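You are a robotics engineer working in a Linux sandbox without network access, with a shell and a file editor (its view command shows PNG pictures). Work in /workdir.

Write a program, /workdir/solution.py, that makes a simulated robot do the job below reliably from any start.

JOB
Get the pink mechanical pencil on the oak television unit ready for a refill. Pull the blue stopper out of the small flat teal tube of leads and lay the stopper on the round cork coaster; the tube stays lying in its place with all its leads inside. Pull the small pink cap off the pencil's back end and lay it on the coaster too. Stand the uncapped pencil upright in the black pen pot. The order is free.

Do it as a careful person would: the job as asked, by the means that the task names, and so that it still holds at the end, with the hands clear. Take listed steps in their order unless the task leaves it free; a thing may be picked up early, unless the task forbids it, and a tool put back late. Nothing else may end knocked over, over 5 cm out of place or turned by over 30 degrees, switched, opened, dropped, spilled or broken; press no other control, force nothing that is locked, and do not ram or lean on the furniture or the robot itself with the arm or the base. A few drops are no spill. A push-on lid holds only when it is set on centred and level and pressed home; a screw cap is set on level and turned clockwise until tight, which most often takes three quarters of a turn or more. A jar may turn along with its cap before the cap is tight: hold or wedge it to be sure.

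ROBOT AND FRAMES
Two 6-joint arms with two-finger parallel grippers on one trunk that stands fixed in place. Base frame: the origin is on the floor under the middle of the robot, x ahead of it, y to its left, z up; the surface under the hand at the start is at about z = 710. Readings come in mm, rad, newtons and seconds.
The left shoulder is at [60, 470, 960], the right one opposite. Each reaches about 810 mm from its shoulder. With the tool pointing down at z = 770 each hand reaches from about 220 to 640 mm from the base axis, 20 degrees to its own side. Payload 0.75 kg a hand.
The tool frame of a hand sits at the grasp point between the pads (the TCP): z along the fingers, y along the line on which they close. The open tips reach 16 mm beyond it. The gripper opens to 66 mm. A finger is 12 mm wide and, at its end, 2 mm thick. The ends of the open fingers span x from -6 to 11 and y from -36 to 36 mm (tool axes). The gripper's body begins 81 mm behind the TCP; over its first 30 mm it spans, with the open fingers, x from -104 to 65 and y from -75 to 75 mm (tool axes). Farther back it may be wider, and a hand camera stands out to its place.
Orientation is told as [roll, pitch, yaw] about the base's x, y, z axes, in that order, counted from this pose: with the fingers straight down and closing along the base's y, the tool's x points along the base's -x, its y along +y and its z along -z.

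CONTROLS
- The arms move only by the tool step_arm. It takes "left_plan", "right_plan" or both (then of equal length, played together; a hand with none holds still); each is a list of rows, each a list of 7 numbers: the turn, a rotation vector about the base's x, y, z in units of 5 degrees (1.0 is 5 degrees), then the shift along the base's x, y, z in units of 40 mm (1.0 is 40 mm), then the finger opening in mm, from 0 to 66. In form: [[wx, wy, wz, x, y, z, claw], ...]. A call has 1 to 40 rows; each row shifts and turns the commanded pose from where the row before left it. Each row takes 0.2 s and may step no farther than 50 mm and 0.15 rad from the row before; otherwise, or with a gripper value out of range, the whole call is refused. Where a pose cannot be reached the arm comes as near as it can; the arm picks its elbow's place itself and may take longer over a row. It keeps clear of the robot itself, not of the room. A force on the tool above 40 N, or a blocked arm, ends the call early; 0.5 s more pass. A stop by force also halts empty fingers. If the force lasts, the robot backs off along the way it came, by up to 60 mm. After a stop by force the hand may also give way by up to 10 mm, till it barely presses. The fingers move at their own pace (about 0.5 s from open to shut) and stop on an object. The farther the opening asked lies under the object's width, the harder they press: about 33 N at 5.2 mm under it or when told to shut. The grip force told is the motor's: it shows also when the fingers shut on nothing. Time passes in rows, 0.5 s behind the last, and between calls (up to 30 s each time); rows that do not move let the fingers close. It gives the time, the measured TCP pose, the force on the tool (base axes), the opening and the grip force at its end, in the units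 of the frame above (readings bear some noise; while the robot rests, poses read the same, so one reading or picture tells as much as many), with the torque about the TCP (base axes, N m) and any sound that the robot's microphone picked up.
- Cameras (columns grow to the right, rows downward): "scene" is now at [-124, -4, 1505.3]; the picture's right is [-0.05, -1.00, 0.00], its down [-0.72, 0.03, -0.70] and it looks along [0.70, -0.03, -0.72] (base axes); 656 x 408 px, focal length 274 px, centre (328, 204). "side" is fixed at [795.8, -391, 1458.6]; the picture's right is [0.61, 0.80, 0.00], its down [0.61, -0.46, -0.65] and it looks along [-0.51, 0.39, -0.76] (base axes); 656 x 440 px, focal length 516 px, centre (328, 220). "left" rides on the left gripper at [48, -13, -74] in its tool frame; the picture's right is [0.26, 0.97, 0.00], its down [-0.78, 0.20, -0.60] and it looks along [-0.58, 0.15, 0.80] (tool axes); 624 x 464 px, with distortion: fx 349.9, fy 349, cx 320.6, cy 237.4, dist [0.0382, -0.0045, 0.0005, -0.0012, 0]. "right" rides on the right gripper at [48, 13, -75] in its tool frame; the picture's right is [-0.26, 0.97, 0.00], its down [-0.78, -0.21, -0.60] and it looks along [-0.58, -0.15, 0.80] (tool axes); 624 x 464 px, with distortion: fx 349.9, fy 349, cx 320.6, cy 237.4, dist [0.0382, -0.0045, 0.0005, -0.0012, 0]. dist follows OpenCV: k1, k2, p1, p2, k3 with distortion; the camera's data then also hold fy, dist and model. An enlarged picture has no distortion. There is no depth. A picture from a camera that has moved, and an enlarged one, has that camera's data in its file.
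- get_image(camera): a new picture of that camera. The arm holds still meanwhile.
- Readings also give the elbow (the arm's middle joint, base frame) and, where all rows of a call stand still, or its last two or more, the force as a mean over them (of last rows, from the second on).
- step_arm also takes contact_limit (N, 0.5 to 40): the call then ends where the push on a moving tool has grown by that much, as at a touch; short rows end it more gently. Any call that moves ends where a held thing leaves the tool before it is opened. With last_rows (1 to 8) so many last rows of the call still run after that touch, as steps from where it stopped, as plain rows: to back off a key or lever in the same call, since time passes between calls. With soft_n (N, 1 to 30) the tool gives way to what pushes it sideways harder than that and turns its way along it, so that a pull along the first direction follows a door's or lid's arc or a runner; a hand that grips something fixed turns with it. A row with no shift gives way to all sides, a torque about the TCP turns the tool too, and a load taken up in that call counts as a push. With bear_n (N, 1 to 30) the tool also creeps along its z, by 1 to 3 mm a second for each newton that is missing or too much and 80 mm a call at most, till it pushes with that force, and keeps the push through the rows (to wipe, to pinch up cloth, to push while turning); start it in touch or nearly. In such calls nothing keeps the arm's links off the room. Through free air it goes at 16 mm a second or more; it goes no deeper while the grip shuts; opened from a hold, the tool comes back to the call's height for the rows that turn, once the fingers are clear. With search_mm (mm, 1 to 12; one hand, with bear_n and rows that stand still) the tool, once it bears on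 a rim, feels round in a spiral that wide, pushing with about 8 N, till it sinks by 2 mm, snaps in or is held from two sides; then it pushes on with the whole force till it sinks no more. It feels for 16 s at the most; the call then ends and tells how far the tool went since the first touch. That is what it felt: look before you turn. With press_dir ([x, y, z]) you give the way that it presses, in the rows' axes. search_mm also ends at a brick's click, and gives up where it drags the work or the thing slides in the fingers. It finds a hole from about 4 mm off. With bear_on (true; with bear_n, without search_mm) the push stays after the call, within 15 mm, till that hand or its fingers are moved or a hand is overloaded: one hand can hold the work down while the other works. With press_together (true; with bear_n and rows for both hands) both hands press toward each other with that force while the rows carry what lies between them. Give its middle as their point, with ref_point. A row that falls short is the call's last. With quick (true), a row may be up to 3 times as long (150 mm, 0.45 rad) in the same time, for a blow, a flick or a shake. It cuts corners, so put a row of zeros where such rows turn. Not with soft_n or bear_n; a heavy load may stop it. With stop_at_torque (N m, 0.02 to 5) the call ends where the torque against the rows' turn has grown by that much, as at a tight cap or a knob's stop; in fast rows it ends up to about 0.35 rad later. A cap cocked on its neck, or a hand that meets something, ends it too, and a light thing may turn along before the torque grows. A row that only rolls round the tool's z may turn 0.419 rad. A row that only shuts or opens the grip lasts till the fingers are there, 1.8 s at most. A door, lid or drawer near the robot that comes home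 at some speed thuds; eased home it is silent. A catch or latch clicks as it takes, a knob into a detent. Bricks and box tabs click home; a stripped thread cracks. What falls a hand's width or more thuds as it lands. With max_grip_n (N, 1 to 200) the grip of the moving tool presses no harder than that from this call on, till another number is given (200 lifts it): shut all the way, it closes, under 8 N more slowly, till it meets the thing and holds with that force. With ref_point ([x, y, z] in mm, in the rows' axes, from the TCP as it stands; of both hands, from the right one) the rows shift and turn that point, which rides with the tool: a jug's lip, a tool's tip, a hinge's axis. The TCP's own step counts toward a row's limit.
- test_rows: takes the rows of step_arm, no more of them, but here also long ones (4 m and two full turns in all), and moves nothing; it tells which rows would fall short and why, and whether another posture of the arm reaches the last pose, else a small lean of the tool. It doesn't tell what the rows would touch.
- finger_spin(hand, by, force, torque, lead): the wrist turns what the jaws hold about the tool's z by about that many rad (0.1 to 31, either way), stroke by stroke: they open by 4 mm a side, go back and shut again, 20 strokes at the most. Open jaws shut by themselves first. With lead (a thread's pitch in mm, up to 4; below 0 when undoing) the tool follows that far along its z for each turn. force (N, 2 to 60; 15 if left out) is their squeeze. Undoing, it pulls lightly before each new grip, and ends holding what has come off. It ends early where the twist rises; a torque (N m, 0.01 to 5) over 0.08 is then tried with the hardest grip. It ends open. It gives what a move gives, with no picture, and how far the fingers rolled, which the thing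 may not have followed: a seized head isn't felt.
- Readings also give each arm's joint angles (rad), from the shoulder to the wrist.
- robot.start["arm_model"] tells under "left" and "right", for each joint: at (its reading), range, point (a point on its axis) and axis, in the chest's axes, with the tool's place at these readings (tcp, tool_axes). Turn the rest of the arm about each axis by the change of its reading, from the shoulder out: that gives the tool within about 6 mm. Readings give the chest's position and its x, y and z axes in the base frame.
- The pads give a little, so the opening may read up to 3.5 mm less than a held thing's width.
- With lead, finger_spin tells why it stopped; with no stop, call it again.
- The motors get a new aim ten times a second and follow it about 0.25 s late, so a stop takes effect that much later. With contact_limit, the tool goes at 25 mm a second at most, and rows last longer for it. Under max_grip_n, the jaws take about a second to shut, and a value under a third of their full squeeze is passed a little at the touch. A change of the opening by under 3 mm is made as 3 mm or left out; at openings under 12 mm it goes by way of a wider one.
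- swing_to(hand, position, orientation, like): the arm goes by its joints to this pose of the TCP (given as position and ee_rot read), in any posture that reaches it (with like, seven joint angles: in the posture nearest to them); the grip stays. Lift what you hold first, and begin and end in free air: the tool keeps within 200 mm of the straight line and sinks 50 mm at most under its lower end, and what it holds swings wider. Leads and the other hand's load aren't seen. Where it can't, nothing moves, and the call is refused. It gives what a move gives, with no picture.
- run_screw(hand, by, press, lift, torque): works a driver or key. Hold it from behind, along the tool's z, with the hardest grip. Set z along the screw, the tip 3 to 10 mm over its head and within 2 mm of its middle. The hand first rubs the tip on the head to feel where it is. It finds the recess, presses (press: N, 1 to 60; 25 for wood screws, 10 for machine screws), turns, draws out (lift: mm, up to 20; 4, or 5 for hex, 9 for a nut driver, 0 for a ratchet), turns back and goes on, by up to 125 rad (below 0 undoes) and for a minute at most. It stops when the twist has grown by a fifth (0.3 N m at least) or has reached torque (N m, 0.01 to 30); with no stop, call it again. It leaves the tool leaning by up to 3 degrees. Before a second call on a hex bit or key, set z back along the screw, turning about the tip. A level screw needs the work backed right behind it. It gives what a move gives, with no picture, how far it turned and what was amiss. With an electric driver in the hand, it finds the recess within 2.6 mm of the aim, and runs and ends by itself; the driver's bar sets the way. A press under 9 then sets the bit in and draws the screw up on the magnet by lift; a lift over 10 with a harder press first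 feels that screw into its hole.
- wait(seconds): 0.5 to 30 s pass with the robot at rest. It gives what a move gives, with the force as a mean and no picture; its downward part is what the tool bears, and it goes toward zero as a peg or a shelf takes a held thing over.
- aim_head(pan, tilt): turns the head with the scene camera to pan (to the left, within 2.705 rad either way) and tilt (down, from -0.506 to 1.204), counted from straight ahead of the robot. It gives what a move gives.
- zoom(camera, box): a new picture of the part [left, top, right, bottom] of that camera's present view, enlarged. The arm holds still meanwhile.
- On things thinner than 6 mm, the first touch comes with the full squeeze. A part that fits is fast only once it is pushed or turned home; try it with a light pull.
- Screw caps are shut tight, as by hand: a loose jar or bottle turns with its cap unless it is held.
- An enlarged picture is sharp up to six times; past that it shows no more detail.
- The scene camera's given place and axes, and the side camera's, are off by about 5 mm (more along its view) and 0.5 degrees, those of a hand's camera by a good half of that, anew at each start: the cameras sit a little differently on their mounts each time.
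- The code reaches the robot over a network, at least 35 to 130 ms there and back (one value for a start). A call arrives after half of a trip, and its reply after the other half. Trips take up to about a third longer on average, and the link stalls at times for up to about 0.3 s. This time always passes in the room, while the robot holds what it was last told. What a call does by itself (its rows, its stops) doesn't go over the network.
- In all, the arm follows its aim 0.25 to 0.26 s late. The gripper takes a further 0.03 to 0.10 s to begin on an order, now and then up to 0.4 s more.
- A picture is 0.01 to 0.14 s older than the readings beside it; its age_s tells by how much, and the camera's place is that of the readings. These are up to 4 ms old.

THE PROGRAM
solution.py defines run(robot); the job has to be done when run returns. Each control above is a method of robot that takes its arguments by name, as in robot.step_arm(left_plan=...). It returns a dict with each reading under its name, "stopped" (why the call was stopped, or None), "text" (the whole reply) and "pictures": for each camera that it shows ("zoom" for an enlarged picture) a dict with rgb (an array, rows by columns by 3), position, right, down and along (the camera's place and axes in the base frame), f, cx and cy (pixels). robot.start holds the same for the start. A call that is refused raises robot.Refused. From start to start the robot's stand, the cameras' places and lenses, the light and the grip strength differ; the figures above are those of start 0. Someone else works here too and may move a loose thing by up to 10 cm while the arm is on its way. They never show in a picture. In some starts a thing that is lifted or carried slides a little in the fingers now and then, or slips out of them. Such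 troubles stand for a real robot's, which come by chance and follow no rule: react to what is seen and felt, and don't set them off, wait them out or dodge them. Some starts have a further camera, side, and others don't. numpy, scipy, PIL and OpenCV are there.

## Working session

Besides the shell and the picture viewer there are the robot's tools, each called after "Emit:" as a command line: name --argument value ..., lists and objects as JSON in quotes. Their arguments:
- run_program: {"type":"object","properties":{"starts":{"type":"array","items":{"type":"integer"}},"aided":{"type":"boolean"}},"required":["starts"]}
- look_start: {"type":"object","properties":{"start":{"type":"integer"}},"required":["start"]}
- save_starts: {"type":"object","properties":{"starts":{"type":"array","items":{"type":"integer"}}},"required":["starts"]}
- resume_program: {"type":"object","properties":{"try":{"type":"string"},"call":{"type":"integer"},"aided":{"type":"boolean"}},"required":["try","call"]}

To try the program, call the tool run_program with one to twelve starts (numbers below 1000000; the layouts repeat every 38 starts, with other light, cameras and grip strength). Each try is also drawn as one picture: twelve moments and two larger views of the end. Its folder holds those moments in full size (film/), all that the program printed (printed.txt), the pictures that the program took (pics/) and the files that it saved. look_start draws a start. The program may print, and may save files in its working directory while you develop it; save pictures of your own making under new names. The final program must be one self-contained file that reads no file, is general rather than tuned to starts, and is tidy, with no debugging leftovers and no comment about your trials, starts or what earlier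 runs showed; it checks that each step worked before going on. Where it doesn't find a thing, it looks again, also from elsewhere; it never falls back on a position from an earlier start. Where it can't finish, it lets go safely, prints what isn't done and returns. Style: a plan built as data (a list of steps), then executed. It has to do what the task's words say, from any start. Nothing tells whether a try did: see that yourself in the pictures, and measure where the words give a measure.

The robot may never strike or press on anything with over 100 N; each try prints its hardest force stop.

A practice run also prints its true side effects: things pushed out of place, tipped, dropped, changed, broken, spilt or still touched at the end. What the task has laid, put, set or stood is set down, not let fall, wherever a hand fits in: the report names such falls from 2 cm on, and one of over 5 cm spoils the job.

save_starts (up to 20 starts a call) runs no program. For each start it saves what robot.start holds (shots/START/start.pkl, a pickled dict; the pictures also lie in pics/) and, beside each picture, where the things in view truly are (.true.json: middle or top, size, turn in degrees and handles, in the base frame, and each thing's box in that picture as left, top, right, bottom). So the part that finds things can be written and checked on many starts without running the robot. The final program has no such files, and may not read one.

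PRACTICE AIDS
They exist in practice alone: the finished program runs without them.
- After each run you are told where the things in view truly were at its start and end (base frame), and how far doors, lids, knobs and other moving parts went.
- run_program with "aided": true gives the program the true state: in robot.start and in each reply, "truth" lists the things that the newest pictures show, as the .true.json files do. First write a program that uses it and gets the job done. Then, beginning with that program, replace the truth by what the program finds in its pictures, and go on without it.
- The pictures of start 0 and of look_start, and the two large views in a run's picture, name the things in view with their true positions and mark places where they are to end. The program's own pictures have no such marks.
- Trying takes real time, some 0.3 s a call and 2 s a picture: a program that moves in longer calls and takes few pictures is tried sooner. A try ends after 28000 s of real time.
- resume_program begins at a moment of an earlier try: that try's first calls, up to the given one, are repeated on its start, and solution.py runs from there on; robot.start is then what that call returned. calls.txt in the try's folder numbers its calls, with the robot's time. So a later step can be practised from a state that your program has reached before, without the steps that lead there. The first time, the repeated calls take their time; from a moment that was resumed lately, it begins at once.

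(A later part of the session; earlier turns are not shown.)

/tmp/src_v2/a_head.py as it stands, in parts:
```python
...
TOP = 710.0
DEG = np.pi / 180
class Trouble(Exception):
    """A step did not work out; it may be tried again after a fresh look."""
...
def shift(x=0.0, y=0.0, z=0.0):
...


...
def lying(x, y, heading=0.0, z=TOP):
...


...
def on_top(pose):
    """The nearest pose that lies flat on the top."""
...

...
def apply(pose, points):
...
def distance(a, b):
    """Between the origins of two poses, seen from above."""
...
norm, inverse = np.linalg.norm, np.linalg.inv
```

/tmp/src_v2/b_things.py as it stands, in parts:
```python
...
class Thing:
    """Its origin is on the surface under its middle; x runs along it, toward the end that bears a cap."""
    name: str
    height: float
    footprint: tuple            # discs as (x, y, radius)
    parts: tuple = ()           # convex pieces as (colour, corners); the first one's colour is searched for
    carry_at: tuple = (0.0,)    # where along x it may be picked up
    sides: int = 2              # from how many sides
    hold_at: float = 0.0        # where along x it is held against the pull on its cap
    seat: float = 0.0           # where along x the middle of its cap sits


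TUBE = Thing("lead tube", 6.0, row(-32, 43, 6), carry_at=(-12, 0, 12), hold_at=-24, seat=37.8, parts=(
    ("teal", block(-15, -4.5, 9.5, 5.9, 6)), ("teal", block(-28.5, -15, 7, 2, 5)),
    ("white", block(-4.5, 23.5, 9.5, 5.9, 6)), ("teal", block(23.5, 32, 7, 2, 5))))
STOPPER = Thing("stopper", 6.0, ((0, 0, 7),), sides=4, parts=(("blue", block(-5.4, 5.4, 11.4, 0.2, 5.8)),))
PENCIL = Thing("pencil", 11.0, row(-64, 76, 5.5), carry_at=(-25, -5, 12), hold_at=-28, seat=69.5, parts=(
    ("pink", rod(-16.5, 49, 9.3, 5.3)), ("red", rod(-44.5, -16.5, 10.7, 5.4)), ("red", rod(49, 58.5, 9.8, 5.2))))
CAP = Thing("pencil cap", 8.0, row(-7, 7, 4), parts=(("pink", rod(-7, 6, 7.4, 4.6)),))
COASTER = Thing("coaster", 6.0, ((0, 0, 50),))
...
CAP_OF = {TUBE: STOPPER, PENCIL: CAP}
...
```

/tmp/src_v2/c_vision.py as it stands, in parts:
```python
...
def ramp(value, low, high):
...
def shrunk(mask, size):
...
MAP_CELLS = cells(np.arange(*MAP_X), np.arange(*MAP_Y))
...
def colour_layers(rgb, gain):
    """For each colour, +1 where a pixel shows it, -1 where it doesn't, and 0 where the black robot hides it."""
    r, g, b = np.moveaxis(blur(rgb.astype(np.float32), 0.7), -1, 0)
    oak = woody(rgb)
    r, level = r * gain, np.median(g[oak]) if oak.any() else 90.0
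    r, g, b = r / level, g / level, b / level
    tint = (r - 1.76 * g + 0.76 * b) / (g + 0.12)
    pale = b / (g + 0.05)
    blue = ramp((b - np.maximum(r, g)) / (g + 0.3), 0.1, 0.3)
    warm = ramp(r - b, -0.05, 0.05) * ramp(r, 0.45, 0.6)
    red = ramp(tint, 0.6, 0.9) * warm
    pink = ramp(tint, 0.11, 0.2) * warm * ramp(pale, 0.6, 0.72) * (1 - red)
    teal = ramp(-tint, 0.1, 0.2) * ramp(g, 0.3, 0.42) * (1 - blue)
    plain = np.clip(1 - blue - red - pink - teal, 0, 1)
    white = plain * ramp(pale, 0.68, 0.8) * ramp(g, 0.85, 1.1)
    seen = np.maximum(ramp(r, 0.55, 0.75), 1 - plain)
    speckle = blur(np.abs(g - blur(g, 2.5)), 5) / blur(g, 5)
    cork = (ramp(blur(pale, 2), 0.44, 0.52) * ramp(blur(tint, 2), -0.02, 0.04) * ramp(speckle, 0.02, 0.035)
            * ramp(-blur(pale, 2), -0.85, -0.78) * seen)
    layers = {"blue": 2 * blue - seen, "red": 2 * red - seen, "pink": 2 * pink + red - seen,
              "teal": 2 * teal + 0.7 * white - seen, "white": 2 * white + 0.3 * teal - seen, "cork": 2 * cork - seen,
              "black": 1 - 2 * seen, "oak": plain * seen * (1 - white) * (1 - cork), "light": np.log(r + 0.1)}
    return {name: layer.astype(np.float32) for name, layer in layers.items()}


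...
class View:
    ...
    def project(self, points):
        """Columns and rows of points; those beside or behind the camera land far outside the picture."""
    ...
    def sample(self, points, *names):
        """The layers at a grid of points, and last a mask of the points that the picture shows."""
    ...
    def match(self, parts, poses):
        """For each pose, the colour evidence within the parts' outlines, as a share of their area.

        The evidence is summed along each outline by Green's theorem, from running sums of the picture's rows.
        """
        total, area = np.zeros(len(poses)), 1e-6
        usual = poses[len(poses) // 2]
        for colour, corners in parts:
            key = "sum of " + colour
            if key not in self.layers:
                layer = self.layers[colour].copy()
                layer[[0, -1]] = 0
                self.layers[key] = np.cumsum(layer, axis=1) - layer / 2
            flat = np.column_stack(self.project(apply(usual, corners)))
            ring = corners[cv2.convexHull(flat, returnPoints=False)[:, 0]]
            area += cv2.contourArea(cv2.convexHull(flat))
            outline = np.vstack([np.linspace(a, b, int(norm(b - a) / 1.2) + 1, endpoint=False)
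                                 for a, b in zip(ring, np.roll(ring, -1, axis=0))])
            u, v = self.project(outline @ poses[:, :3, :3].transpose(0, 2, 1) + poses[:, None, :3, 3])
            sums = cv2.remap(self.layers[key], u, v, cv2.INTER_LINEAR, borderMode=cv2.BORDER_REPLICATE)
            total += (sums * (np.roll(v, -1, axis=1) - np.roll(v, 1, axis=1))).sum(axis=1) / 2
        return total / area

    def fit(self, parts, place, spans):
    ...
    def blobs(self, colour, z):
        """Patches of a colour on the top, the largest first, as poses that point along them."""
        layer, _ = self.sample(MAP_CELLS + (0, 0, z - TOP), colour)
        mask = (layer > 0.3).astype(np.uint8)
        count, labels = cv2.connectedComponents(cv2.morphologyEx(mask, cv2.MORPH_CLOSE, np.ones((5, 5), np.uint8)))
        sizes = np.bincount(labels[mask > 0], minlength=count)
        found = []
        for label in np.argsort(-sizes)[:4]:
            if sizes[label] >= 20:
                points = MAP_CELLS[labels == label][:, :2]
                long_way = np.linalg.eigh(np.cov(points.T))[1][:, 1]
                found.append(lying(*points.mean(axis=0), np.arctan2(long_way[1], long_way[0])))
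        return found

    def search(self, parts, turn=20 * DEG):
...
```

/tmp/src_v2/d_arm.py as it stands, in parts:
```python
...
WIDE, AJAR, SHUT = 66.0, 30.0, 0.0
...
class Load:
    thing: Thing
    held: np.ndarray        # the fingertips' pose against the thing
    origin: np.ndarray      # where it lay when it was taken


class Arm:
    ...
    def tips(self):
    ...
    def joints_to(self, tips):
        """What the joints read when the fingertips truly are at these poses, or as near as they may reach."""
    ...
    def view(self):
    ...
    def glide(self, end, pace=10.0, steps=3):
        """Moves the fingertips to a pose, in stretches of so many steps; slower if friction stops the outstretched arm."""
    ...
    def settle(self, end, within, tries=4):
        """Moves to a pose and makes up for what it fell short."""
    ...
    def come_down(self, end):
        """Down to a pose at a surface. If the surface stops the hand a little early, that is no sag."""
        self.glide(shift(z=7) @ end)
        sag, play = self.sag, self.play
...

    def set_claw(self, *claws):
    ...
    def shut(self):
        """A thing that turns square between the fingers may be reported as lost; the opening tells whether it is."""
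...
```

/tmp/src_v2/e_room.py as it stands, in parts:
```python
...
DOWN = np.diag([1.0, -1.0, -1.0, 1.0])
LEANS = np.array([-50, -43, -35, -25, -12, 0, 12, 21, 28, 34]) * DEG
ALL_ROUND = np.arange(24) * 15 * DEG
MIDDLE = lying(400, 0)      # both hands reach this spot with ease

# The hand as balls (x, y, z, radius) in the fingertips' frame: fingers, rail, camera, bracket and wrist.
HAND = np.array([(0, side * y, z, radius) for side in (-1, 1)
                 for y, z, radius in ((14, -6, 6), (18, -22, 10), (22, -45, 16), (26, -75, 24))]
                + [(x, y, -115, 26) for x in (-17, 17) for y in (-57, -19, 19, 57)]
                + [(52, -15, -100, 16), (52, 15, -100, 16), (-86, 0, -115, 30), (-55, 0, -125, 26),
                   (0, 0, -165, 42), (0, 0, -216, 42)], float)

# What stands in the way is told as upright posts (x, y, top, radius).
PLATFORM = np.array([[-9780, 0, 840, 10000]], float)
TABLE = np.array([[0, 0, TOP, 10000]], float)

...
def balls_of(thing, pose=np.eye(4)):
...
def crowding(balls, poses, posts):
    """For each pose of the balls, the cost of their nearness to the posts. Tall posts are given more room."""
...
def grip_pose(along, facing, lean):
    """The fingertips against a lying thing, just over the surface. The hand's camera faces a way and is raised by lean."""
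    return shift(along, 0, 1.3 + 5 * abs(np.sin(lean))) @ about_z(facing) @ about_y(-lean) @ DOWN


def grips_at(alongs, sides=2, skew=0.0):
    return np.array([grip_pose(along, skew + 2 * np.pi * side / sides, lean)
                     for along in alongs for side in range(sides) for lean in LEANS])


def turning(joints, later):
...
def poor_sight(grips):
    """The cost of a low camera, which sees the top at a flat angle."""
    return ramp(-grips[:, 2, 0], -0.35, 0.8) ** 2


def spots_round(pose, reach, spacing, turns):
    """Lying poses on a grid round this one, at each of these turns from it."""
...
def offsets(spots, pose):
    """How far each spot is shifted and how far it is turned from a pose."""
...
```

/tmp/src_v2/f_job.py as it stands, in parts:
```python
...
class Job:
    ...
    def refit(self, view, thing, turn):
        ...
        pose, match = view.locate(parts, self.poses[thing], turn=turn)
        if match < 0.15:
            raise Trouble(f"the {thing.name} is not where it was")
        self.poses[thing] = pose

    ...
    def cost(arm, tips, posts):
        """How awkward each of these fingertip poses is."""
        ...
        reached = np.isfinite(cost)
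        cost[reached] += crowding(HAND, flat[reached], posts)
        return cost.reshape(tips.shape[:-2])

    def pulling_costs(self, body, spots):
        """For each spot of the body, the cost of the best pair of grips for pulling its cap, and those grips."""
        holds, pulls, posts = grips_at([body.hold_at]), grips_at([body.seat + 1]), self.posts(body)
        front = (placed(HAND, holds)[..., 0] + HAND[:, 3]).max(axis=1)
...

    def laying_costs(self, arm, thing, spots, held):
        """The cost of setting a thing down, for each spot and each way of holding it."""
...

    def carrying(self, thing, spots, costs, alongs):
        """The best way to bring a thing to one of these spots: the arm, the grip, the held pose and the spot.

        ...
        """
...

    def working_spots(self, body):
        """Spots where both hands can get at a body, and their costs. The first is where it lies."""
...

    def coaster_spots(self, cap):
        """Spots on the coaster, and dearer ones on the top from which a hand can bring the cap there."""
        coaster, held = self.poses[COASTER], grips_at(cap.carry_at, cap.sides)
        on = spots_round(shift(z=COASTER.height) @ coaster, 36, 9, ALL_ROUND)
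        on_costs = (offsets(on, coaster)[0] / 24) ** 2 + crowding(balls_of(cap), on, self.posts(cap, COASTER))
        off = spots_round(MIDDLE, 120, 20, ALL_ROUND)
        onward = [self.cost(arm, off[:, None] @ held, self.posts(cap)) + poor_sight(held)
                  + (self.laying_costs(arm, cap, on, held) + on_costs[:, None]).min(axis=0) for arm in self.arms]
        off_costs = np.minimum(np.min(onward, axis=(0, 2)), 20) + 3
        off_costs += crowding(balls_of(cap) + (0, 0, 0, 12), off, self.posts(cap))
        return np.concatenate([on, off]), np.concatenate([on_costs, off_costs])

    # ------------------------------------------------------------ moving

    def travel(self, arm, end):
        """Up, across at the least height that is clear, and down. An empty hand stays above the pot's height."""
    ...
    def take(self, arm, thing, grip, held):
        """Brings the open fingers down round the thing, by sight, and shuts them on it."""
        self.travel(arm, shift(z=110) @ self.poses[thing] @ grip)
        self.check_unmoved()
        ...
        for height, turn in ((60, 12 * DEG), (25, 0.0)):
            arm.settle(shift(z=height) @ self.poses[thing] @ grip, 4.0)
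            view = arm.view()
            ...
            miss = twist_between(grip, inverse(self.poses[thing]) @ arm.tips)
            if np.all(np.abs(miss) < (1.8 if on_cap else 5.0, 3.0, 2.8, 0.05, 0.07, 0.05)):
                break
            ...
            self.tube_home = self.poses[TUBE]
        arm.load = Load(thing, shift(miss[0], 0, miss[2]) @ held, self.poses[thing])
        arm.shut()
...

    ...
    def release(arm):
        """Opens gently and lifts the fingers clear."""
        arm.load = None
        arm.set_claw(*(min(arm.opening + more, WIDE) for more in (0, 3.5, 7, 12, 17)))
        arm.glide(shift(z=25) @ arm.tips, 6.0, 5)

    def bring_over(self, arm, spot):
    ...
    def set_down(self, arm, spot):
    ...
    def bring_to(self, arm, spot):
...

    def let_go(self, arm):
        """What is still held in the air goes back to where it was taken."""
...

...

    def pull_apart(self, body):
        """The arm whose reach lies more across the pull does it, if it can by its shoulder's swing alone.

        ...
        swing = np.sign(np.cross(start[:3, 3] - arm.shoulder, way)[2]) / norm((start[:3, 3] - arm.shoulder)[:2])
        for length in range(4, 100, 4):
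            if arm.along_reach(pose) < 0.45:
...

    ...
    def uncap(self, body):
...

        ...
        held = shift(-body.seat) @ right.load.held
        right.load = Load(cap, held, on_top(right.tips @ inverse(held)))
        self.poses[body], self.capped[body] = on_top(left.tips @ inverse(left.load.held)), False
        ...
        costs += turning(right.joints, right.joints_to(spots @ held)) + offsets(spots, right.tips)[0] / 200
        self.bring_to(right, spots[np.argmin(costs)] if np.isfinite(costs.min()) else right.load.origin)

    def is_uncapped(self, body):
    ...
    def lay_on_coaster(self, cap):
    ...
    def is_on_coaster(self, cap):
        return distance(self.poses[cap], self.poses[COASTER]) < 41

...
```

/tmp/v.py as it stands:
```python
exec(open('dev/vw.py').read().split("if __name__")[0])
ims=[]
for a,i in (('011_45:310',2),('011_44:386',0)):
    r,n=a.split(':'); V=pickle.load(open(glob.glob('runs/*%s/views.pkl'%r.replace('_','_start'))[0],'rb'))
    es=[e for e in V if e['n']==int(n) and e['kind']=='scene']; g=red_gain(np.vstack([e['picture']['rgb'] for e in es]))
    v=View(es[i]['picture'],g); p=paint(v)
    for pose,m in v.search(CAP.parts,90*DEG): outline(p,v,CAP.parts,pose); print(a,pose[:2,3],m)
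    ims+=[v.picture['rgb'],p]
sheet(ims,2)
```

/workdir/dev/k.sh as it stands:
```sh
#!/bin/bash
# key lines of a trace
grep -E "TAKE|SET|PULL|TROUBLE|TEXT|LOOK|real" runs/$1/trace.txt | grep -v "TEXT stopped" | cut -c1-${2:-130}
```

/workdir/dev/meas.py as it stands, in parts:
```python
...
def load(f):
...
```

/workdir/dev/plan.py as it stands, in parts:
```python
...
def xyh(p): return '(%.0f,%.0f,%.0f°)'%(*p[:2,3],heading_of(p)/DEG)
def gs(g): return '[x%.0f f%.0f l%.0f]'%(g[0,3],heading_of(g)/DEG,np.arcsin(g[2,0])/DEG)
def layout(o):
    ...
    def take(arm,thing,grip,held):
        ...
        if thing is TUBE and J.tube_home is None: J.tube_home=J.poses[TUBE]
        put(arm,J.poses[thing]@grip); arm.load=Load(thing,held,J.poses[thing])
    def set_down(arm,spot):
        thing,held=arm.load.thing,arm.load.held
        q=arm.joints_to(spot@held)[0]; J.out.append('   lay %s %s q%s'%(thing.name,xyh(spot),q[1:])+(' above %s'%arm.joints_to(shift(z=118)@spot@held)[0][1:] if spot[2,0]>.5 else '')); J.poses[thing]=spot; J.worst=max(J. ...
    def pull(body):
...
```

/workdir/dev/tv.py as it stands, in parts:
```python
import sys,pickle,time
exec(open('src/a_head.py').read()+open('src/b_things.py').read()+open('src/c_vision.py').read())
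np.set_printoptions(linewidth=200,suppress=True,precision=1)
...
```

View /workdir/dev/s.png

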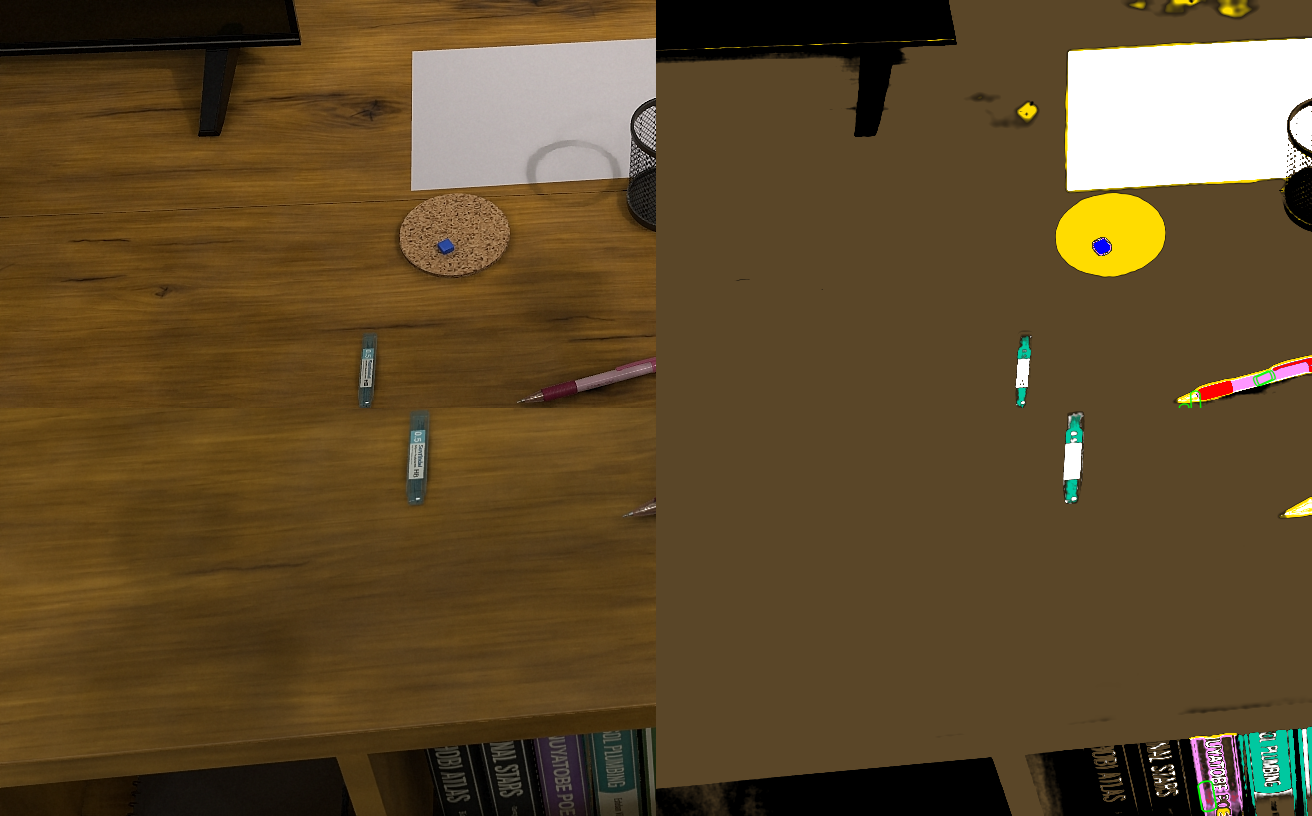

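```bash
cd /workdir; python3 - <<'E'
import re
def sub(f,a,b,n=1):
    s=open(f).read(); assert s.count(a)>=1,(f,a); open(f,'w').write(s.replace(a,b,n))
V='src/c_vision.py'
sub(V,'''              "black": 1 - 2 * seen, "oak": plain * seen * (1 - white) * (1 - cork), "light": np.log(r + 0.1)}''',
'''              "black": 1 - 2 * seen, "plain": plain * seen, "oak": plain * seen * (1 - white) * (1 - cork),
              "light": np.log(r + 0.1)}''')
sub(V,'''            sums = cv2.remap(self.layers[key], u, v, cv2.INTER_LINEAR, borderMode=cv2.BORDER_REPLICATE)
            total += (sums * (np.roll(v, -1, axis=1) - np.roll(v, 1, axis=1))).sum(axis=1) / 2
        return total / area
''','''            edge, middle = (cv2.remap(self.layers[key], columns, v, cv2.INTER_LINEAR, borderMode=cv2.BORDER_REPLICATE)
                            for columns in (u, np.zeros_like(u) + u.mean(axis=1, keepdims=True)))
            total += ((edge - middle) * (np.roll(v, -1, axis=1) - np.roll(v, 1, axis=1))).sum(axis=1) / 2
        return total / area

    def share_shown(self, parts, pose):
        """How much of the parts' outlines lies within the picture."""
        rows, columns = self.picture["rgb"].shape[:2]
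        frame = np.float32([(0, 0), (columns, 0), (columns, rows), (0, rows)])
        outlines = [cv2.convexHull(np.column_stack(self.project(apply(pose, corners)))) for _, corners in parts]
        inside = sum(cv2.intersectConvexConvex(outline, frame)[0] for outline in outlines)
        return inside / (sum(map(cv2.contourArea, outlines)) + 1e-6)
''')
sub(V,'''        """Patches of a colour on the top, the largest first, as poses that point along them."""
        layer, _ = self.sample(MAP_CELLS + (0, 0, z - TOP), colour)
''','''        """The largest patches of a colour that have the plain top round them, as poses that point along them."""
        layer, plain, shown = self.sample(MAP_CELLS + (0, 0, z - TOP), colour, "plain")
''')
sub(V,'''        for label in np.argsort(-sizes)[:4]:
            if sizes[label] >= 20:
                points = MAP_CELLS[labels == label][:, :2]
                long_way = np.linalg.eigh(np.cov(points.T))[1][:, 1]
                found.append(lying(*points.mean(axis=0), np.arctan2(long_way[1], long_way[0])))
        return found
''','''        for label in np.argsort(-sizes)[:min((sizes >= 20).sum(), 15)]:
            around = shown & shrunk(labels != label, 7) & ~shrunk(labels != label, 25)
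            if plain[around].sum() > 0.55 * around.sum():
                points = MAP_CELLS[labels == label][:, :2]
                long_way = np.linalg.eigh(np.cov(points.T))[1][:, 1]
                found.append(lying(*points.mean(axis=0), np.arctan2(long_way[1], long_way[0])))
        return found[:5]
''')
B='src/b_things.py'
sub(B,'''    seat: float = 0.0           # where along x the middle of its cap sits
''','''    pull_at: float = 0.0        # where along x its cap is gripped, clear of the seam
    seat: float = 0.0           # where along x the middle of its cap sits
''')
sub(B,'hold_at=-24, seat=37.8','hold_at=-24, pull_at=41, seat=37.8')
sub(B,'hold_at=-28, seat=69.5','hold_at=-28, pull_at=70.5, seat=69.5')
A='src/d_arm.py'
sub(A,'''    origin: np.ndarray      # where it lay when it was taken''','''    taken_at: np.ndarray    # their pose when they took it''')
sub(A,'self.glide(shift(z=7) @ end)','self.glide(shift(z=8) @ end)')
R='src/e_room.py'
sub(R,'''LEANS = np.array([-50, -43, -35, -25, -12, 0, 12, 21, 28, 34]) * DEG
''','''LEANS = np.array([-50, -43, -35, -25, -12, 0, 12, 21, 28, 34]) * DEG
SKEWS = np.array([0, -12, 12, -24, 24]) * DEG
''')
sub(R,'shift(along, 0, 1.3 + 5 * abs(np.sin(lean)))','shift(along, 0, 0.5 + 5 * abs(np.sin(lean)))')
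sub(R,'''def grips_at(alongs, sides=2, skew=0.0):
    return np.array([grip_pose(along, skew + 2 * np.pi * side / sides, lean)
                     for along in alongs for side in range(sides) for lean in LEANS])
''','''def grips_at(alongs, sides=2, skews=(0.0,)):
    return np.array([grip_pose(along, skew + 2 * np.pi * side / sides, lean)
                     for skew in skews for along in alongs for side in range(sides) for lean in LEANS])


def backed_off(tips, length):
    """Straight up from a grip, or back along the fingers where the camera would lose sight of the thing."""
    return shift(z=length) @ tips if tips[2, 0] > 0 else tips @ shift(z=-length)


def mismatch(thing, grips, holds):
    """The cost of taking a thing with each grip and setting it down as if held in each of these ways.

    A grip that is askew turns the thing square to the fingers as they shut. A cap may be set down on its edge.
    """
    skew = np.arccos(np.clip(grips[:, :3, 1] @ holds[:, :3, 1].T, -1, 1))
    tilt = np.abs(np.arcsin(grips[:, None, 2, 0]) - np.arcsin(holds[:, 2, 0]))
    allowed = (grips[:, None, 0, 3] == holds[:, 0, 3]) & (skew < 25 * DEG) & (tilt < (1 if thing in CAP_OF else 45) * DEG)
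    return np.where(allowed, 6 * skew + 2 * (tilt / (35 * DEG)) ** 2, np.inf)
''')
sub(R,'''    return ramp(-grips[:, 2, 0], -0.35, 0.8) ** 2
''','''    return np.interp(np.arcsin(grips[:, 2, 0]) / DEG, (-50, -35, -25, -12, 0, 20), (10, 5, 1.6, 0.4, 0.1, 0))
''')
J='src/f_job.py'
sub(J,'''        if match < 0.15:
''','''        if match < 0.15 * max(view.share_shown(parts, pose), 0.1):
''')
sub(J,'grips_at([body.seat + 1])','grips_at([body.pull_at])')
s=open(J).read()
a=s.index('    def carrying(self'); b=s.index('    def working_spots')
s=s[:a]+'''    def taking_costs(self, arm, thing, poses, holds, grips):
        """For each pose of a thing and each way to hold it in the end, the cost of the best grip, and that grip."""
        posts = self.posts(thing, COASTER) if poses[0, 2, 3] > TOP + 3 else self.posts(thing)
        costs = self.cost(arm, poses[:, None] @ grips, posts) + poor_sight(grips)
        costs = costs[:, :, None] + mismatch(thing, grips, holds)
        return costs.min(axis=1), grips[costs.argmin(axis=1)]

    def carrying(self, thing, spots, costs, alongs):
        """The best way to bring a thing to one of these spots: the arm, the grip, the held pose and the spot."""
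        pose, holds = self.poses[thing], grips_at(alongs, thing.sides)
        spots, costs, least, best = spots[np.isfinite(costs)], costs[np.isfinite(costs)], np.inf, None
        for arm in self.arms if len(spots) else ():
            (taking,), (grips,) = self.taking_costs(arm, thing, pose[None], holds, grips_at(alongs, thing.sides, SKEWS))
            total = taking + self.laying_costs(arm, thing, spots, holds) + costs[:, None]
            total += turning(arm.joints_to(pose @ grips), arm.joints_to(spots[:, None] @ holds).reshape(*total.shape, 6))
            spot, way = np.unravel_index(np.argmin(total), total.shape)
            if total[spot, way] < least:
                least, best = total[spot, way], (arm, grips[way], holds[way], spots[spot])
        if best is None:
            raise Trouble(f"no hand can bring the {thing.name} there")
        return best

'''+s[b:]
a=s.index('    def coaster_spots'); b=s.index('    # ------------------------------------------------------------ moving')
s=s[:a]+'''    def coaster_spots(self, cap):
        """Spots on the cap's half of the coaster, and dearer ones on the top from which a hand can bring it there."""
        coaster, holds = self.poses[COASTER], grips_at(cap.carry_at, cap.sides)
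        x, y, _ = min((coaster[:3, 3] - arm.shoulder for arm in self.arms), key=norm)
        half = lying(*coaster[:2, 3], np.arctan2(y, x)) @ shift(y=19 if cap is STOPPER else -19)
        on = spots_round(shift(z=COASTER.height) @ coaster, 36, 6, ALL_ROUND)
        on_costs = (offsets(on, half)[0] / 16) ** 2 + crowding(balls_of(cap), on, self.posts(cap, COASTER))
        off = spots_round(MIDDLE, 120, 20, ALL_ROUND)
        onward = [self.taking_costs(arm, cap, off, holds, holds)[0]
                  + (self.laying_costs(arm, cap, on, holds) + on_costs[:, None]).min(axis=0) for arm in self.arms]
        off_costs = np.min(onward, axis=(0, 2)) + 3 + crowding(balls_of(cap) + (0, 0, 0, 12), off, self.posts(cap))
        return np.concatenate([on, off]), np.concatenate([on_costs, off_costs])

'''+s[b:]
open(J,'w').write(s)
sub(J,'self.travel(arm, shift(z=110) @ self.poses[thing] @ grip)','self.travel(arm, backed_off(self.poses[thing] @ grip, 110))')
sub(J,'arm.settle(shift(z=height) @ self.poses[thing] @ grip, 4.0)','arm.settle(backed_off(self.poses[thing] @ grip, height), 4.0)')
sub(J,'''            if np.all(np.abs(miss) < (1.8 if on_cap else 5.0, 3.0, 2.8, 0.05, 0.07, 0.05)):''',
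'''            if np.all(np.abs(miss - (0, 0, 1, 0, 0, 0)) < (1.8 if on_cap else 5.0, 3.0, 4.0, 0.05, 0.07, 0.05)):''')
sub(J,'arm.load = Load(thing, shift(miss[0], 0, miss[2]) @ held, self.poses[thing])','arm.load = Load(thing, shift(miss[0], 0, miss[2]) @ held, arm.tips)')
s=open(J).read()
a=s.index('    def let_go'); b=s.index('    def pull_apart')
s=s[:a]+'''    def take_back(self, arm):
        """What one hand alone still holds in the air goes back to where it was taken."""
        if arm.is_holding and not arm.other.is_holding and arm.tips[2, 3] > arm.load.taken_at[2, 3] + 6:
            spot = arm.load.taken_at @ inverse(arm.load.held)
            self.bring_over(arm, spot)
            self.set_down(arm, spot)

    def clear_hands(self):
        for arm in (self.right, self.left):
            for action in (self.take_back, self.take_back, self.release, self.park):
                try:
                    action(arm)
                except Trouble as trouble:
                    print(f"Clearing the {arm.side} hand: {trouble}")

'''+s[b:]
open(J,'w').write(s)
sub(J,'''        arm.load = None
        arm.set_claw(*(min(arm.opening + more, WIDE) for more in (0, 3.5, 7, 12, 17)))
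        arm.glide(shift(z=25) @ arm.tips, 6.0, 5)
''','''        if arm.load:
            arm.load = None
            arm.set_claw(*(min(arm.opening + more, WIDE) for more in (0, 3.5, 7, 12, 17)))
            arm.glide(shift(z=25) @ arm.tips, 6.0, 5)
''')
sub(J,'for length in range(4, 100, 4):','for length in range(4, 80, 4):')
sub(J,'right.load = Load(cap, held, on_top(right.tips @ inverse(held)))','right.load = Load(cap, held, right.tips)')
sub(J,'''        self.bring_to(right, spots[np.argmin(costs)] if np.isfinite(costs.min()) else right.load.origin)
''','''        if np.isfinite(costs.min()):
            self.bring_to(right, spots[np.argmin(costs)])
''')
sub(J,'self.poses[COASTER]) < 41','self.poses[COASTER]) < 43')
sub('dev/plan.py','arm.load=Load(thing,held,J.poses[thing])','arm.load=Load(thing,held,J.poses[thing]@grip)')
sub('dev/plan.py',"J.out.append('   lay %s %s q%s'%(thing.name,xyh(spot),q[1:])","J.out.append('   lay %s %s %s q%s'%(thing.name,xyh(spot),gs(held),q[1:])")
E
python3 /tmp/v.py; python3 dev/plan.py
```

```text
011_45:310 [434.3 -74. ] 0.9993024750354867
011_45:310 [435.3 -76.4] 0.9989602828477886
011_45:310 [422.4 -28.6] 0.10547950104404533
011_45:310 [422.2 -30. ] 0.061225150459418294
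011_44:386 [455.1 -31.4] 0.015792495598086303
011_44:386 [453.4 -31.1] 0.01581633005395859
(0, 0) True 21.5s worst 0.3
take l lead tube (416,120,180°) [x-12 f180 l21] q[0.96 1.44 0.54 0.57 1.82]
   lay lead tube (416,120,-140°) [x-12 f180 l21] q[1.07 1.2  0.46 0.94 1.24]
take l lead tube (416,120,-140°) [x-24 f0 l28] q[ 1.18  1.01 -0.5   1.18 -0.98]
take r lead tube (416,120,-140°) [x41 f180 l34] q[ 1.24  0.94 -0.53  0.48 -2.3 ]
   pull 0.10 0.95
   lay stopper (400,60,-150°) [x3 f180 l34] q[ 1.19  1.04 -0.7   0.5  -2.  ]
take l stopper (400,60,-150°) [x0 f180 l34] q[1.21 1.01 0.68 1.09 1.13]
   lay stopper (572,68,165°) [x0 f180 l34] q[1.24 0.91 0.56 0.52 2.23]
take l lead tube (439,139,-140°) [x-12 f180 l21] q[1.07 1.2  0.47 0.92 1.29]
   lay lead tube (416,120,180°) [x-12 f180 l21] q[0.96 1.44 0.54 0.57 1.82]
take r pencil (470,-63,-90°) [x-25 f180 l21] q[1.2  0.92 0.39 0.81 2.04]
   lay pencil (440,-53,-90°) [x-25 f180 l21] q[1.15 1.03 0.4  0.74 2.07]
take l pencil (440,-53,-90°) [x-28 f0 l34] q[ 1.22  0.97 -0.73  0.64 -1.82]
take r pencil (440,-53,-90°) [x70 f180 l21] q[0.99 1.38 0.53 0.62 1.77]
   pull 0.81 0.74
   lay pencil cap (380,-80,-90°) [x1 f180 l21] q[0.95 1.48 0.55 0.52 1.89]
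take l pencil cap (380,-80,-90°) [x0 f0 l34] q[ 1.23  0.96 -0.67  0.57 -1.99]
   lay pencil cap (542,32,-60°) [x0 f0 l34] q[ 1.22  0.95 -0.49  0.46 -2.38]
take r pencil (440,-53,-90°) [x42 f180 l34] q[1.03 1.41 1.   0.59 1.34]
   lay pencil (595,-151,-15°) [x42 f180 l34] q[ 1.05  1.12 -1.26  0.86  1.89] above [ 0.85  1.05 -1.07  0.96  1.59]
(50, 50) True 19.1s worst 1.2
take l lead tube (466,170,180°) [x12 f0 l12] q[ 1.16  0.97 -0.13  1.19 -0.54]
   lay lead tube (432,128,-135°) [x12 f0 l12] q[ 1.08  1.14 -0.26  0.96 -1.31]
take l lead tube (432,128,-135°) [x-24 f0 l28] q[ 1.18  1.01 -0.52  1.15 -1.02]
take r lead tube (432,128,-135°) [x41 f180 l34] q[ 1.27  0.87 -0.38  0.46 -2.55]
   pull 0.04 0.97
   lay stopper (400,60,-150°) [x3 f180 l34] q[ 1.19  1.04 -0.7   0.5  -2.  ]
take l stopper (400,60,-150°) [x0 f180 l34] q[1.21 1.01 0.68 1.09 1.13]
   lay stopper (616,118,165°) [x0 f180 l34] q[1.24 0.9  0.45 0.48 2.42]
take l lead tube (453,149,-135°) [x12 f0 l12] q[ 1.09  1.12 -0.25  0.98 -1.26]
   lay lead tube (466,170,180°) [x12 f0 l12] q[ 1.16  0.97 -0.13  1.19 -0.54]
take l pencil (520,-13,-90°) [x-25 f12 l34] q[ 1.29  0.83 -0.64  0.65 -2.  ]
   lay pencil (480,-33,-80°) [x-25 f0 l34] q[ 1.22  0.97 -0.69  0.57 -1.97]
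take l pencil (480,-33,-80°) [x-28 f0 l34] q[ 1.22  0.98 -0.7   0.57 -1.95]
take r pencil (480,-33,-80°) [x70 f180 l34] q[1.18 1.07 0.78 0.85 1.38]
   pull 0.87 0.59
   lay pencil cap (420,-40,-90°) [x1 f180 l34] q[1.06 1.33 0.95 0.55 1.49]
take l pencil cap (420,-40,-90°) [x0 f0 l34] q[ 1.21  0.99 -0.73  0.61 -1.85]
   lay pencil cap (586,82,-60°) [x0 f0 l34] q[ 1.25  0.89 -0.55  0.54 -2.23]
take r pencil (480,-33,-80°) [x42 f180 l28] q[1.2  0.97 0.6  0.86 1.6 ]
   lay pencil (645,-100,0°) [x42 f180 l28] q[ 1.17  0.93 -1.45  0.66  1.83] above [ 0.98  0.89 -1.17  0.72  1.47]
(100, 0) True 17.9s worst 5.4
take l lead tube (516,120,180°) [x-12 f180 l34] q[1.11 1.22 0.88 0.54 1.64]
   lay lead tube (432,128,-135°) [x-12 f180 l34] q[1.17 1.09 0.66 1.1  1.02]
take l lead tube (432,128,-135°) [x-24 f0 l28] q[ 1.18  1.01 -0.52  1.15 -1.02]
take r lead tube (432,128,-135°) [x41 f180 l34] q[ 1.27  0.87 -0.38  0.46 -2.55]
   pull 0.04 0.97
   lay stopper (400,60,-150°) [x3 f180 l34] q[ 1.19  1.04 -0.7   0.5  -2.  ]
take l stopper (400,60,-150°) [x0 f-90 l-12] q[ 1.03  1.24 -0.06  0.66  0.23]
   lay stopper (648,80,-120°) [x0 f-90 l-43] q[ 1.36  0.72  0.17  0.32 -0.22]
take l lead tube (453,149,-135°) [x-12 f180 l34] q[1.15 1.12 0.69 1.06 1.05]
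   lay lead tube (516,120,180°) [x-12 f180 l34] q[1.11 1.22 0.88 0.54 1.64]
take r pencil (570,-63,-90°) [x12 f156 l34] q[1.25 0.91 0.63 0.57 2.07]
   lay pencil (464,-64,-75°) [x12 f180 l34] q[1.18 1.06 0.77 0.87 1.37]
take l pencil (464,-64,-75°) [x-28 f0 l34] q[ 1.23  0.96 -0.59  0.49 -2.19]
take r pencil (464,-64,-75°) [x70 f180 l21] q[1.12 1.1  0.47 0.88 1.55]
   pull 0.93 0.50
   lay pencil cap (380,-60,-60°) [x1 f180 l21] q[1.07 1.21 0.49 0.84 1.47]
take l pencil cap (380,-60,-60°) [x0 f180 l-25] q[ 1.18  0.99 -0.02  0.54  0.04]
   lay pencil cap (624,50,-30°) [x0 f180 l-43] q[ 1.35  0.73  0.31  0.33 -0.41]
take r pencil (464,-64,-75°) [x42 f180 l21] q[1.14 1.05 0.46 0.88 1.61]
   lay pencil (695,-150,0°) [x42 f180 l21] q[ 1.22  0.93 -1.77  0.6   2.07] above [ 1.    0.93 -1.44  0.59  1.68]
(50, 0) True 19.1s worst 3.0
take l lead tube (466,120,180°) [x-12 f180 l28] q[1.03 1.35 0.73 0.55 1.71]
   lay lead tube (436,110,-140°) [x-12 f180 l28] q[1.16 1.06 0.58 1.04 1.17]
take l lead tube (436,110,-140°) [x-24 f0 l21] q[ 1.21  0.91 -0.38  1.16 -1.09]
take r lead tube (436,110,-140°) [x41 f180 l34] q[ 1.24  0.94 -0.5   0.46 -2.36]
   pull 0.11 0.96
   lay stopper (400,60,-150°) [x3 f180 l34] q[ 1.19  1.04 -0.7   0.5  -2.  ]
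take l stopper (400,60,-150°) [x0 f180 l34] q[1.21 1.01 0.68 1.09 1.13]
   lay stopper (604,80,165°) [x0 f180 l34] q[1.3  0.79 0.46 0.56 2.37]
take l lead tube (459,129,-140°) [x-12 f180 l28] q[1.15 1.07 0.59 1.01 1.22]
   lay lead tube (466,120,180°) [x-12 f180 l28] q[1.03 1.35 0.73 0.55 1.71]
take r pencil (520,-63,-90°) [x-25 f168 l34] q[1.23 0.95 0.7  0.62 1.89]
   lay pencil (464,-64,-75°) [x-25 f180 l34] q[1.22 0.98 0.75 0.87 1.46]
take l pencil (464,-64,-75°) [x-28 f0 l34] q[ 1.23  0.96 -0.59  0.49 -2.19]
take r pencil (464,-64,-75°) [x70 f180 l12] q[1.13 1.05 0.25 0.92 1.75]
   pull 0.93 0.50
   lay pencil cap (400,-60,-90°) [x1 f180 l12] q[1.05 1.22 0.21 0.74 2.24]
take l pencil cap (400,-60,-90°) [x0 f0 l34] q[ 1.22  0.98 -0.71  0.59 -1.92]
   lay pencil cap (580,38,-60°) [x0 f0 l34] q[ 1.32  0.73 -0.44  0.58 -2.41]
take r pencil (464,-64,-75°) [x42 f180 l34] q[1.16 1.11 0.78 0.88 1.3 ]
   lay pencil (645,-150,0°) [x42 f180 l34] q[ 1.06  1.1  -1.37  0.55  1.75] above [ 0.86  1.04 -1.01  0.65  1.32]
```

```bash
cd /workdir; python3 -c "
import pickle,numpy as np
s=pickle.load(open('shots/0/start.pkl','rb')); m=s['arm_model']['left']; print({k:np.round(v,2).tolist() if k!='note' else v for k,v in m.items() if k in('at','range')})"; grep -hE "CAL|END" runs/011_start4*/trace.txt | cut -c1-140; dev/k.sh 011_start40 | sed -n 1,40p
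```

```text
{'at': [0.92, 0.35, 0.0, 1.17, -0.0, 1.64, 0.91], 'range': [[-3.05, 3.05], [-1.82, 1.22], [0.0, 0.0], [0.03, 3.11], [-3.05, 3.05], [-1.83, 2.2], [-3.05, 3.05]]}
#11 CAL left [ 15.    1.  -12.6 -22.7 -10.7 -12.6] [ 1.6 -1.3 -0.4] [ 42.7 -12.1 -91.1]
#17 CAL right [-13.7   5.4  -6.9 -20.1  17.3 -11.5] [4.1 1.5 2. ] [ 45.3   8.7 -88. ]
#545 END left [ 13.   -2.8   1.3 -24.6 -17.6 -14.8] [ 5.9 -1.   0.5]
#545 END right [  4.    2.4  -5.6 -14.2  17.9   7.2] [13.  -6.   2.1]
#11 CAL left [15.7  7.6 -2.9  9.8 40.2 64.7] [8.3 0.4 4. ] [ 44.  -11.5 -89.3]
#17 CAL right [ -3.5   8.4 -17.3 -17.    5.6 -15.5] [4.9 3.2 1.4] [ 43.1  12.3 -90.2]
#669 END left [ 9.3  1.9 -3.2 16.8 44.1 46.4] [19.   7.1 -1.3]
#669 END right [ 14.9  23.7 -45.2 -26.7  23.7  19.7] [12.6 -4.6  2.3]
#11 CAL left [ 23.1   7.8 -14.   38.7  16.9 -52.3] [ 2.2 -5.6  2. ] [ 44.4 -11.9 -93.4]
#17 CAL right [ -4.    4.8 -17.8  -8.   -4.2 -28. ] [4.8 1.5 0.5] [ 43.9  10.9 -92.5]
#615 END left [-10.2  11.8 -29.6  33.5  26.9 -87.7] [15.4  7.3 -2.2]
#615 END right [-11.7  -8.4   2.6   6.1  -6.  -37.2] [11.7  1.6 -3.3]
#12 CAL left [  4.9  -9.1  11.5  54.3 -23.9  11.4] [-3.1  5.3 -2.9] [ 41.7 -11.6 -89. ]
#18 CAL right [ -6.7  19.8 -22.6  46.6  39.9 -20.7] [9.4 7.1 4.4] [ 42.7  11.8 -87. ]
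#499 END left [ -0.2  16.5 -11.3  47.6 -18.6   7.4] [ 0.9 17.   2.8]
#499 END right [-14.    4.4  -8.2  47.4  37.9 -29.8] [ 8.2 12.2  1.5]
#12 CAL left [-4.4  3.9  1.6 -5.  -7.4 -8.4] [-1.1 -0.3 -1. ] [ 45.8 -12.1 -94.4]
#18 CAL right [-15.3  -7.1   5.2  66.6 -35.4  54.2] [-5.8 -1.6 -3.5] [ 46.1  13.  -98.1]
#527 END left [ 2.5  7.2 -3.9 -6.1 -4.4  1.2] [-5.9 -1.8  0.1]
#527 END right [-12.9  -7.9  20.6  59.3 -51.6  51.5] [-12.    3.3   2.8]
#12 CAL left [-23.7   1.6  -2.4  47.6 -13.6 -47.2] [-4.8 -3.2 -1.7] [ 45.6 -15.  -96.6]
#18 CAL right [ 10.1   0.4   9.6 -42.9  10.   28.3] [-3.2  0.9  0.2] [ 45.7  11.8 -92.8]
#447 END left [-15.6  12.9 -14.   50.7 -18.7 -37.7] [-11.2  -4.9   0.8]
#447 END right [ 15.7  17.6 -12.2 -47.9  10.2  35.2] [-5.1 -2.2  2.4]
#7 LOOK left (380, 110, 0)
#13 LOOK right (380, 110, 0)
#23 TAKE left lead tube (530.9,118.8,710.0,-179.6°) x-12 f180 l34 [-79. 113. 118.  86.  57. 171.]
#49 SET left lead tube (432.0,128.0,710.0,-135.0°) [-99. 115. 112.  70. 111. 101.]
#61 TAKE left lead tube (433.4,128.2,710.0,-135.5°) x-24 f0 l28 [ -51.  117.  103.  -49.  116. -100.]
#76 TAKE right lead tube (433.9,129.0,710.0,-135.5°) x39 f180 l34 [ 110.  127.   87.  -37.   45. -251.]
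#93 PULL lead tube 0.06 0.97
#101 TEXT heard: pop
#113 SET right stopper (420.0,40.0,710.0,-165.0°) [ 113.  121.   98.  -74.   66. -174.]
#126 TAKE left stopper (420.3,38.1,710.0,-163.2°) x0 f-90 l-50 [ -74.  103.  159. -210.   50.  257.]
#162 SET left stopper (645.0,67.0,716.0,-135.0°) [-57. 133.  84. -98.  22. 116.]
#174 TAKE left lead tube (453.1,149.2,710.0,-132.2°) x-12 f180 l34 [-93. 116. 112.  70. 111. 102.]
#199 SET left lead tube (529.5,118.8,710.0,-179.9°) [-79. 112. 120.  89.  56. 167.]
#211 TAKE right pencil (582.4,-67.2,710.0,-89.2°) x12 f156 l34 [ 54. 125.  90.  66.  56. 205.]
#228 TROUBLE stopped in row 2 (right hand): the held thing left the tool; the commanded pose is now the measured one
#237 SET right pencil (464.0,-32.0,710.0,-75.0°) [ 63. 120. 102.  79.  83. 143.]
#249 TAKE left pencil (464.1,-30.7,710.0,-78.6°) x-28 f0 l28 [ -79.  117.  104.  -48.   59. -216.]
#265 TAKE right pencil (464.4,-30.5,710.0,-79.3°) x70 f180 l21 [ 61. 110. 114.  49.  78. 167.]
#282 PULL pencil 0.89 0.58
#289 TEXT heard: pop
#301 SET right pencil cap (420.0,-100.0,710.0,-60.0°) [ 66. 105. 125.  51.  83. 138.]
#312 TAKE right pencil cap (418.9,-98.3,710.0,-60.6°) x0 f180 l21 [ 66. 105. 125.  51.  82. 139.]
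#330 SET right pencil cap (400.0,-80.0,710.0,-60.0°) [ 72. 104. 126.  52.  81. 142.]
#343 TAKE right pencil cap (398.7,-79.0,710.0,121.3°) x0 f0 l21 [ 72. 105. 125.  52.  82. 141.]
#361 SET right pencil cap (400.0,-80.0,710.0,120.0°) [ 72. 104. 126.  52.  80. 142.]
#372 TAKE right pencil cap (400.7,-80.0,710.0,-60.1°) x0 f180 l34 [ 63. 108. 128.  82.  86. 111.]
#389 SET right pencil cap (400.0,-80.0,710.0,-60.0°) [ 63. 108. 128.  83.  86. 111.]
#400 TAKE right pencil cap (398.4,-78.2,710.0,121.3°) x0 f0 l21 [ 72. 105. 125.  52.  82. 140.]
#418 SET right pencil cap (400.0,-80.0,710.0,120.0°) [ 72. 104. 126.  52.  80. 142.]
#430 TAKE right pencil cap (400.5,-80.0,710.0,118.7°) x0 f0 l21 [ 72. 104. 127.  52.  79. 144.]
#447 SET right pencil cap (400.0,-80.0,710.0,120.0°) [ 72. 104. 126.  52.  80. 142.]
#458 TAKE right pencil cap (400.2,-80.1,710.0,-61.5°) x0 f180 l21 [ 72. 104. 127.  52.  79. 144.]
#476 SET right pencil cap (400.0,-80.0,710.0,-60.0°) [ 72. 104. 126.  52.  81. 142.]
#487 TAKE right pencil (471.1,-32.2,710.0,-78.9°) x42 f180 l21 [ 65. 116. 102.  46.  83. 174.]
#530 SET right pencil (708.3,-152.0,779.0,0.0°) [  64.  120.   95. -175.   59.  206.]
#545 real 1855 s, cpu 79
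```

```bash
cd /workdir; python3 - <<'E'
def sub(f,a,b,n=1):
    s=open(f).read(); assert s.count(a)>=1,(f,a); open(f,'w').write(s.replace(a,b,n))
R='src/e_room.py'; J='src/f_job.py'
sub(R,'0, 12, 21, 28, 34])','0, 12, 21, 28, 34, 40])')
sub(R,'''HAND = np.array([(0, side * y, z, radius) for side in (-1, 1)
                 for y, z, radius in ((14, -6, 6), (18, -22, 10), (22, -45, 16), (26, -75, 24))]
                + [(x, y, -115, 26) for x in (-17, 17) for y in (-57, -19, 19, 57)]
                + [(52, -15, -100, 16), (52, 15, -100, 16), (-86, 0, -115, 30), (-55, 0, -125, 26),
                   (0, 0, -165, 42), (0, 0, -216, 42)], float)
''','''FINGERS = np.array([(0, side * y, z, radius) for side in (-1, 1)
                    for y, z, radius in ((14, -6, 6), (18, -22, 10), (22, -45, 16), (26, -75, 24))], float)
PALM = np.array([(x, y, -115, 26) for x in (-17, 17) for y in (-57, -19, 19, 57)]
                + [(52, -15, -100, 16), (52, 15, -100, 16), (-86, 0, -115, 30), (-55, 0, -125, 26),
                   (0, 0, -165, 42), (0, 0, -216, 42)], float)
HAND = np.vstack([FINGERS, PALM])
''')
sub(R,"TABLE = np.array([[0, 0, TOP, 10000]], float)","TABLE = np.array([[0, 0, TOP + 6, 10000]], float)")
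sub(J,"cost[reached] += crowding(HAND, flat[reached], posts)","cost[reached] += crowding(HAND, flat[reached], posts) + crowding(PALM, flat[reached], TABLE)")
sub(J,'''        on = spots_round(shift(z=COASTER.height) @ coaster, 36, 6, ALL_ROUND)
        on_costs = (offsets(on, half)[0] / 16) ** 2 + crowding(balls_of(cap), on, self.posts(cap, COASTER))
''','''        on = spots_round(shift(z=COASTER.height) @ coaster, 42, 6, ALL_ROUND)
        on_costs = (offsets(on, half)[0] / 20) ** 2 + 8 * ramp(offsets(on, coaster)[0], 28, 42) ** 2
        on_costs += crowding(balls_of(cap), on, self.posts(cap, COASTER))
''')
E
cat > /tmp/far.py <<'E'
exec(open('dev/plan.py').read().split("if __name__")[0])
for dx in (0,6,12,18):
    J=layout((100+dx,0)); J.capped={TUBE:False,PENCIL:False}; J.poses[PENCIL]=lying(464,-64,-75*DEG); J.poses[STOPPER]=lying(400,60,-150*DEG)
    t=time.time()
    try:
        J.lay_on_coaster(STOPPER)
        J.poses[CAP]=lying(400,-80,-90*DEG)
        for i in range(3):
            if not J.is_on_coaster(CAP): J.lay_on_coaster(CAP)
    except Trouble as e: J.out.append(str(e))
    print(dx,'%.0fs'%(time.time()-t),[round(distance(J.poses[c],J.poses[COASTER])) for c in (STOPPER,CAP)]); print('\n'.join(J.out))
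E
python3 /tmp/far.py
```

```text
0 11s [30, 35]
take l stopper (400,60,-150°) [x0 f-90 l-12] q[ 1.03  1.24 -0.06  0.66  0.23]
   lay stopper (642,74,-120°) [x0 f-90 l-43] q[ 1.35  0.73  0.2   0.32 -0.26]
take r pencil cap (400,-80,-90°) [x0 f180 l21] q[0.98 1.41 0.52 0.57 1.9 ]
   lay pencil cap (380,-40,-90°) [x0 f180 l21] q[1.01 1.33 0.46 0.57 2.04]
take l pencil cap (380,-40,-90°) [x0 f180 l-25] q[ 1.17  1.   -0.43  0.66  0.95]
   lay pencil cap (630,32,-30°) [x0 f180 l-50] q[ 1.39  0.73  0.68  0.21 -0.77]
6 12s [30, 31]
take l stopper (400,60,-150°) [x0 f-90 l-12] q[ 1.03  1.24 -0.06  0.66  0.23]
   lay stopper (648,74,-120°) [x0 f-90 l-43] q[ 1.37  0.69  0.18  0.34 -0.23]
take r pencil cap (400,-80,-90°) [x0 f180 l21] q[0.98 1.41 0.52 0.57 1.9 ]
   lay pencil cap (380,-40,-90°) [x0 f180 l21] q[1.01 1.33 0.46 0.57 2.04]
take l pencil cap (380,-40,-90°) [x0 f180 l-25] q[ 1.17  1.   -0.43  0.66  0.95]
   lay pencil cap (636,44,-45°) [x0 f180 l-50] q[ 1.38  0.74 -0.76  0.21  0.87]
12 12s [30, 36]
take l stopper (400,60,-150°) [x0 f-90 l-12] q[ 1.03  1.24 -0.06  0.66  0.23]
   lay stopper (654,74,-135°) [x0 f-90 l-50] q[ 1.38  0.75 -0.89  0.25  1.04]
take r pencil cap (400,-80,-90°) [x0 f180 l21] q[0.98 1.41 0.52 0.57 1.9 ]
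   lay pencil cap (380,-40,-90°) [x0 f180 l21] q[1.01 1.33 0.46 0.57 2.04]
take l pencil cap (380,-40,-90°) [x0 f180 l-25] q[ 1.17  1.   -0.43  0.66  0.95]
   lay pencil cap (636,44,-45°) [x0 f180 l-50] q[ 1.38  0.74 -0.76  0.21  0.87]
18 8s [30, 307]
take l stopper (400,60,-150°) [x0 f-90 l-12] q[ 1.03  1.24 -0.06  0.66  0.23]
   lay stopper (654,68,-135°) [x0 f-90 l-50] q[ 1.39  0.72 -0.83  0.25  0.98]
no hand can bring the pencil cap there
```

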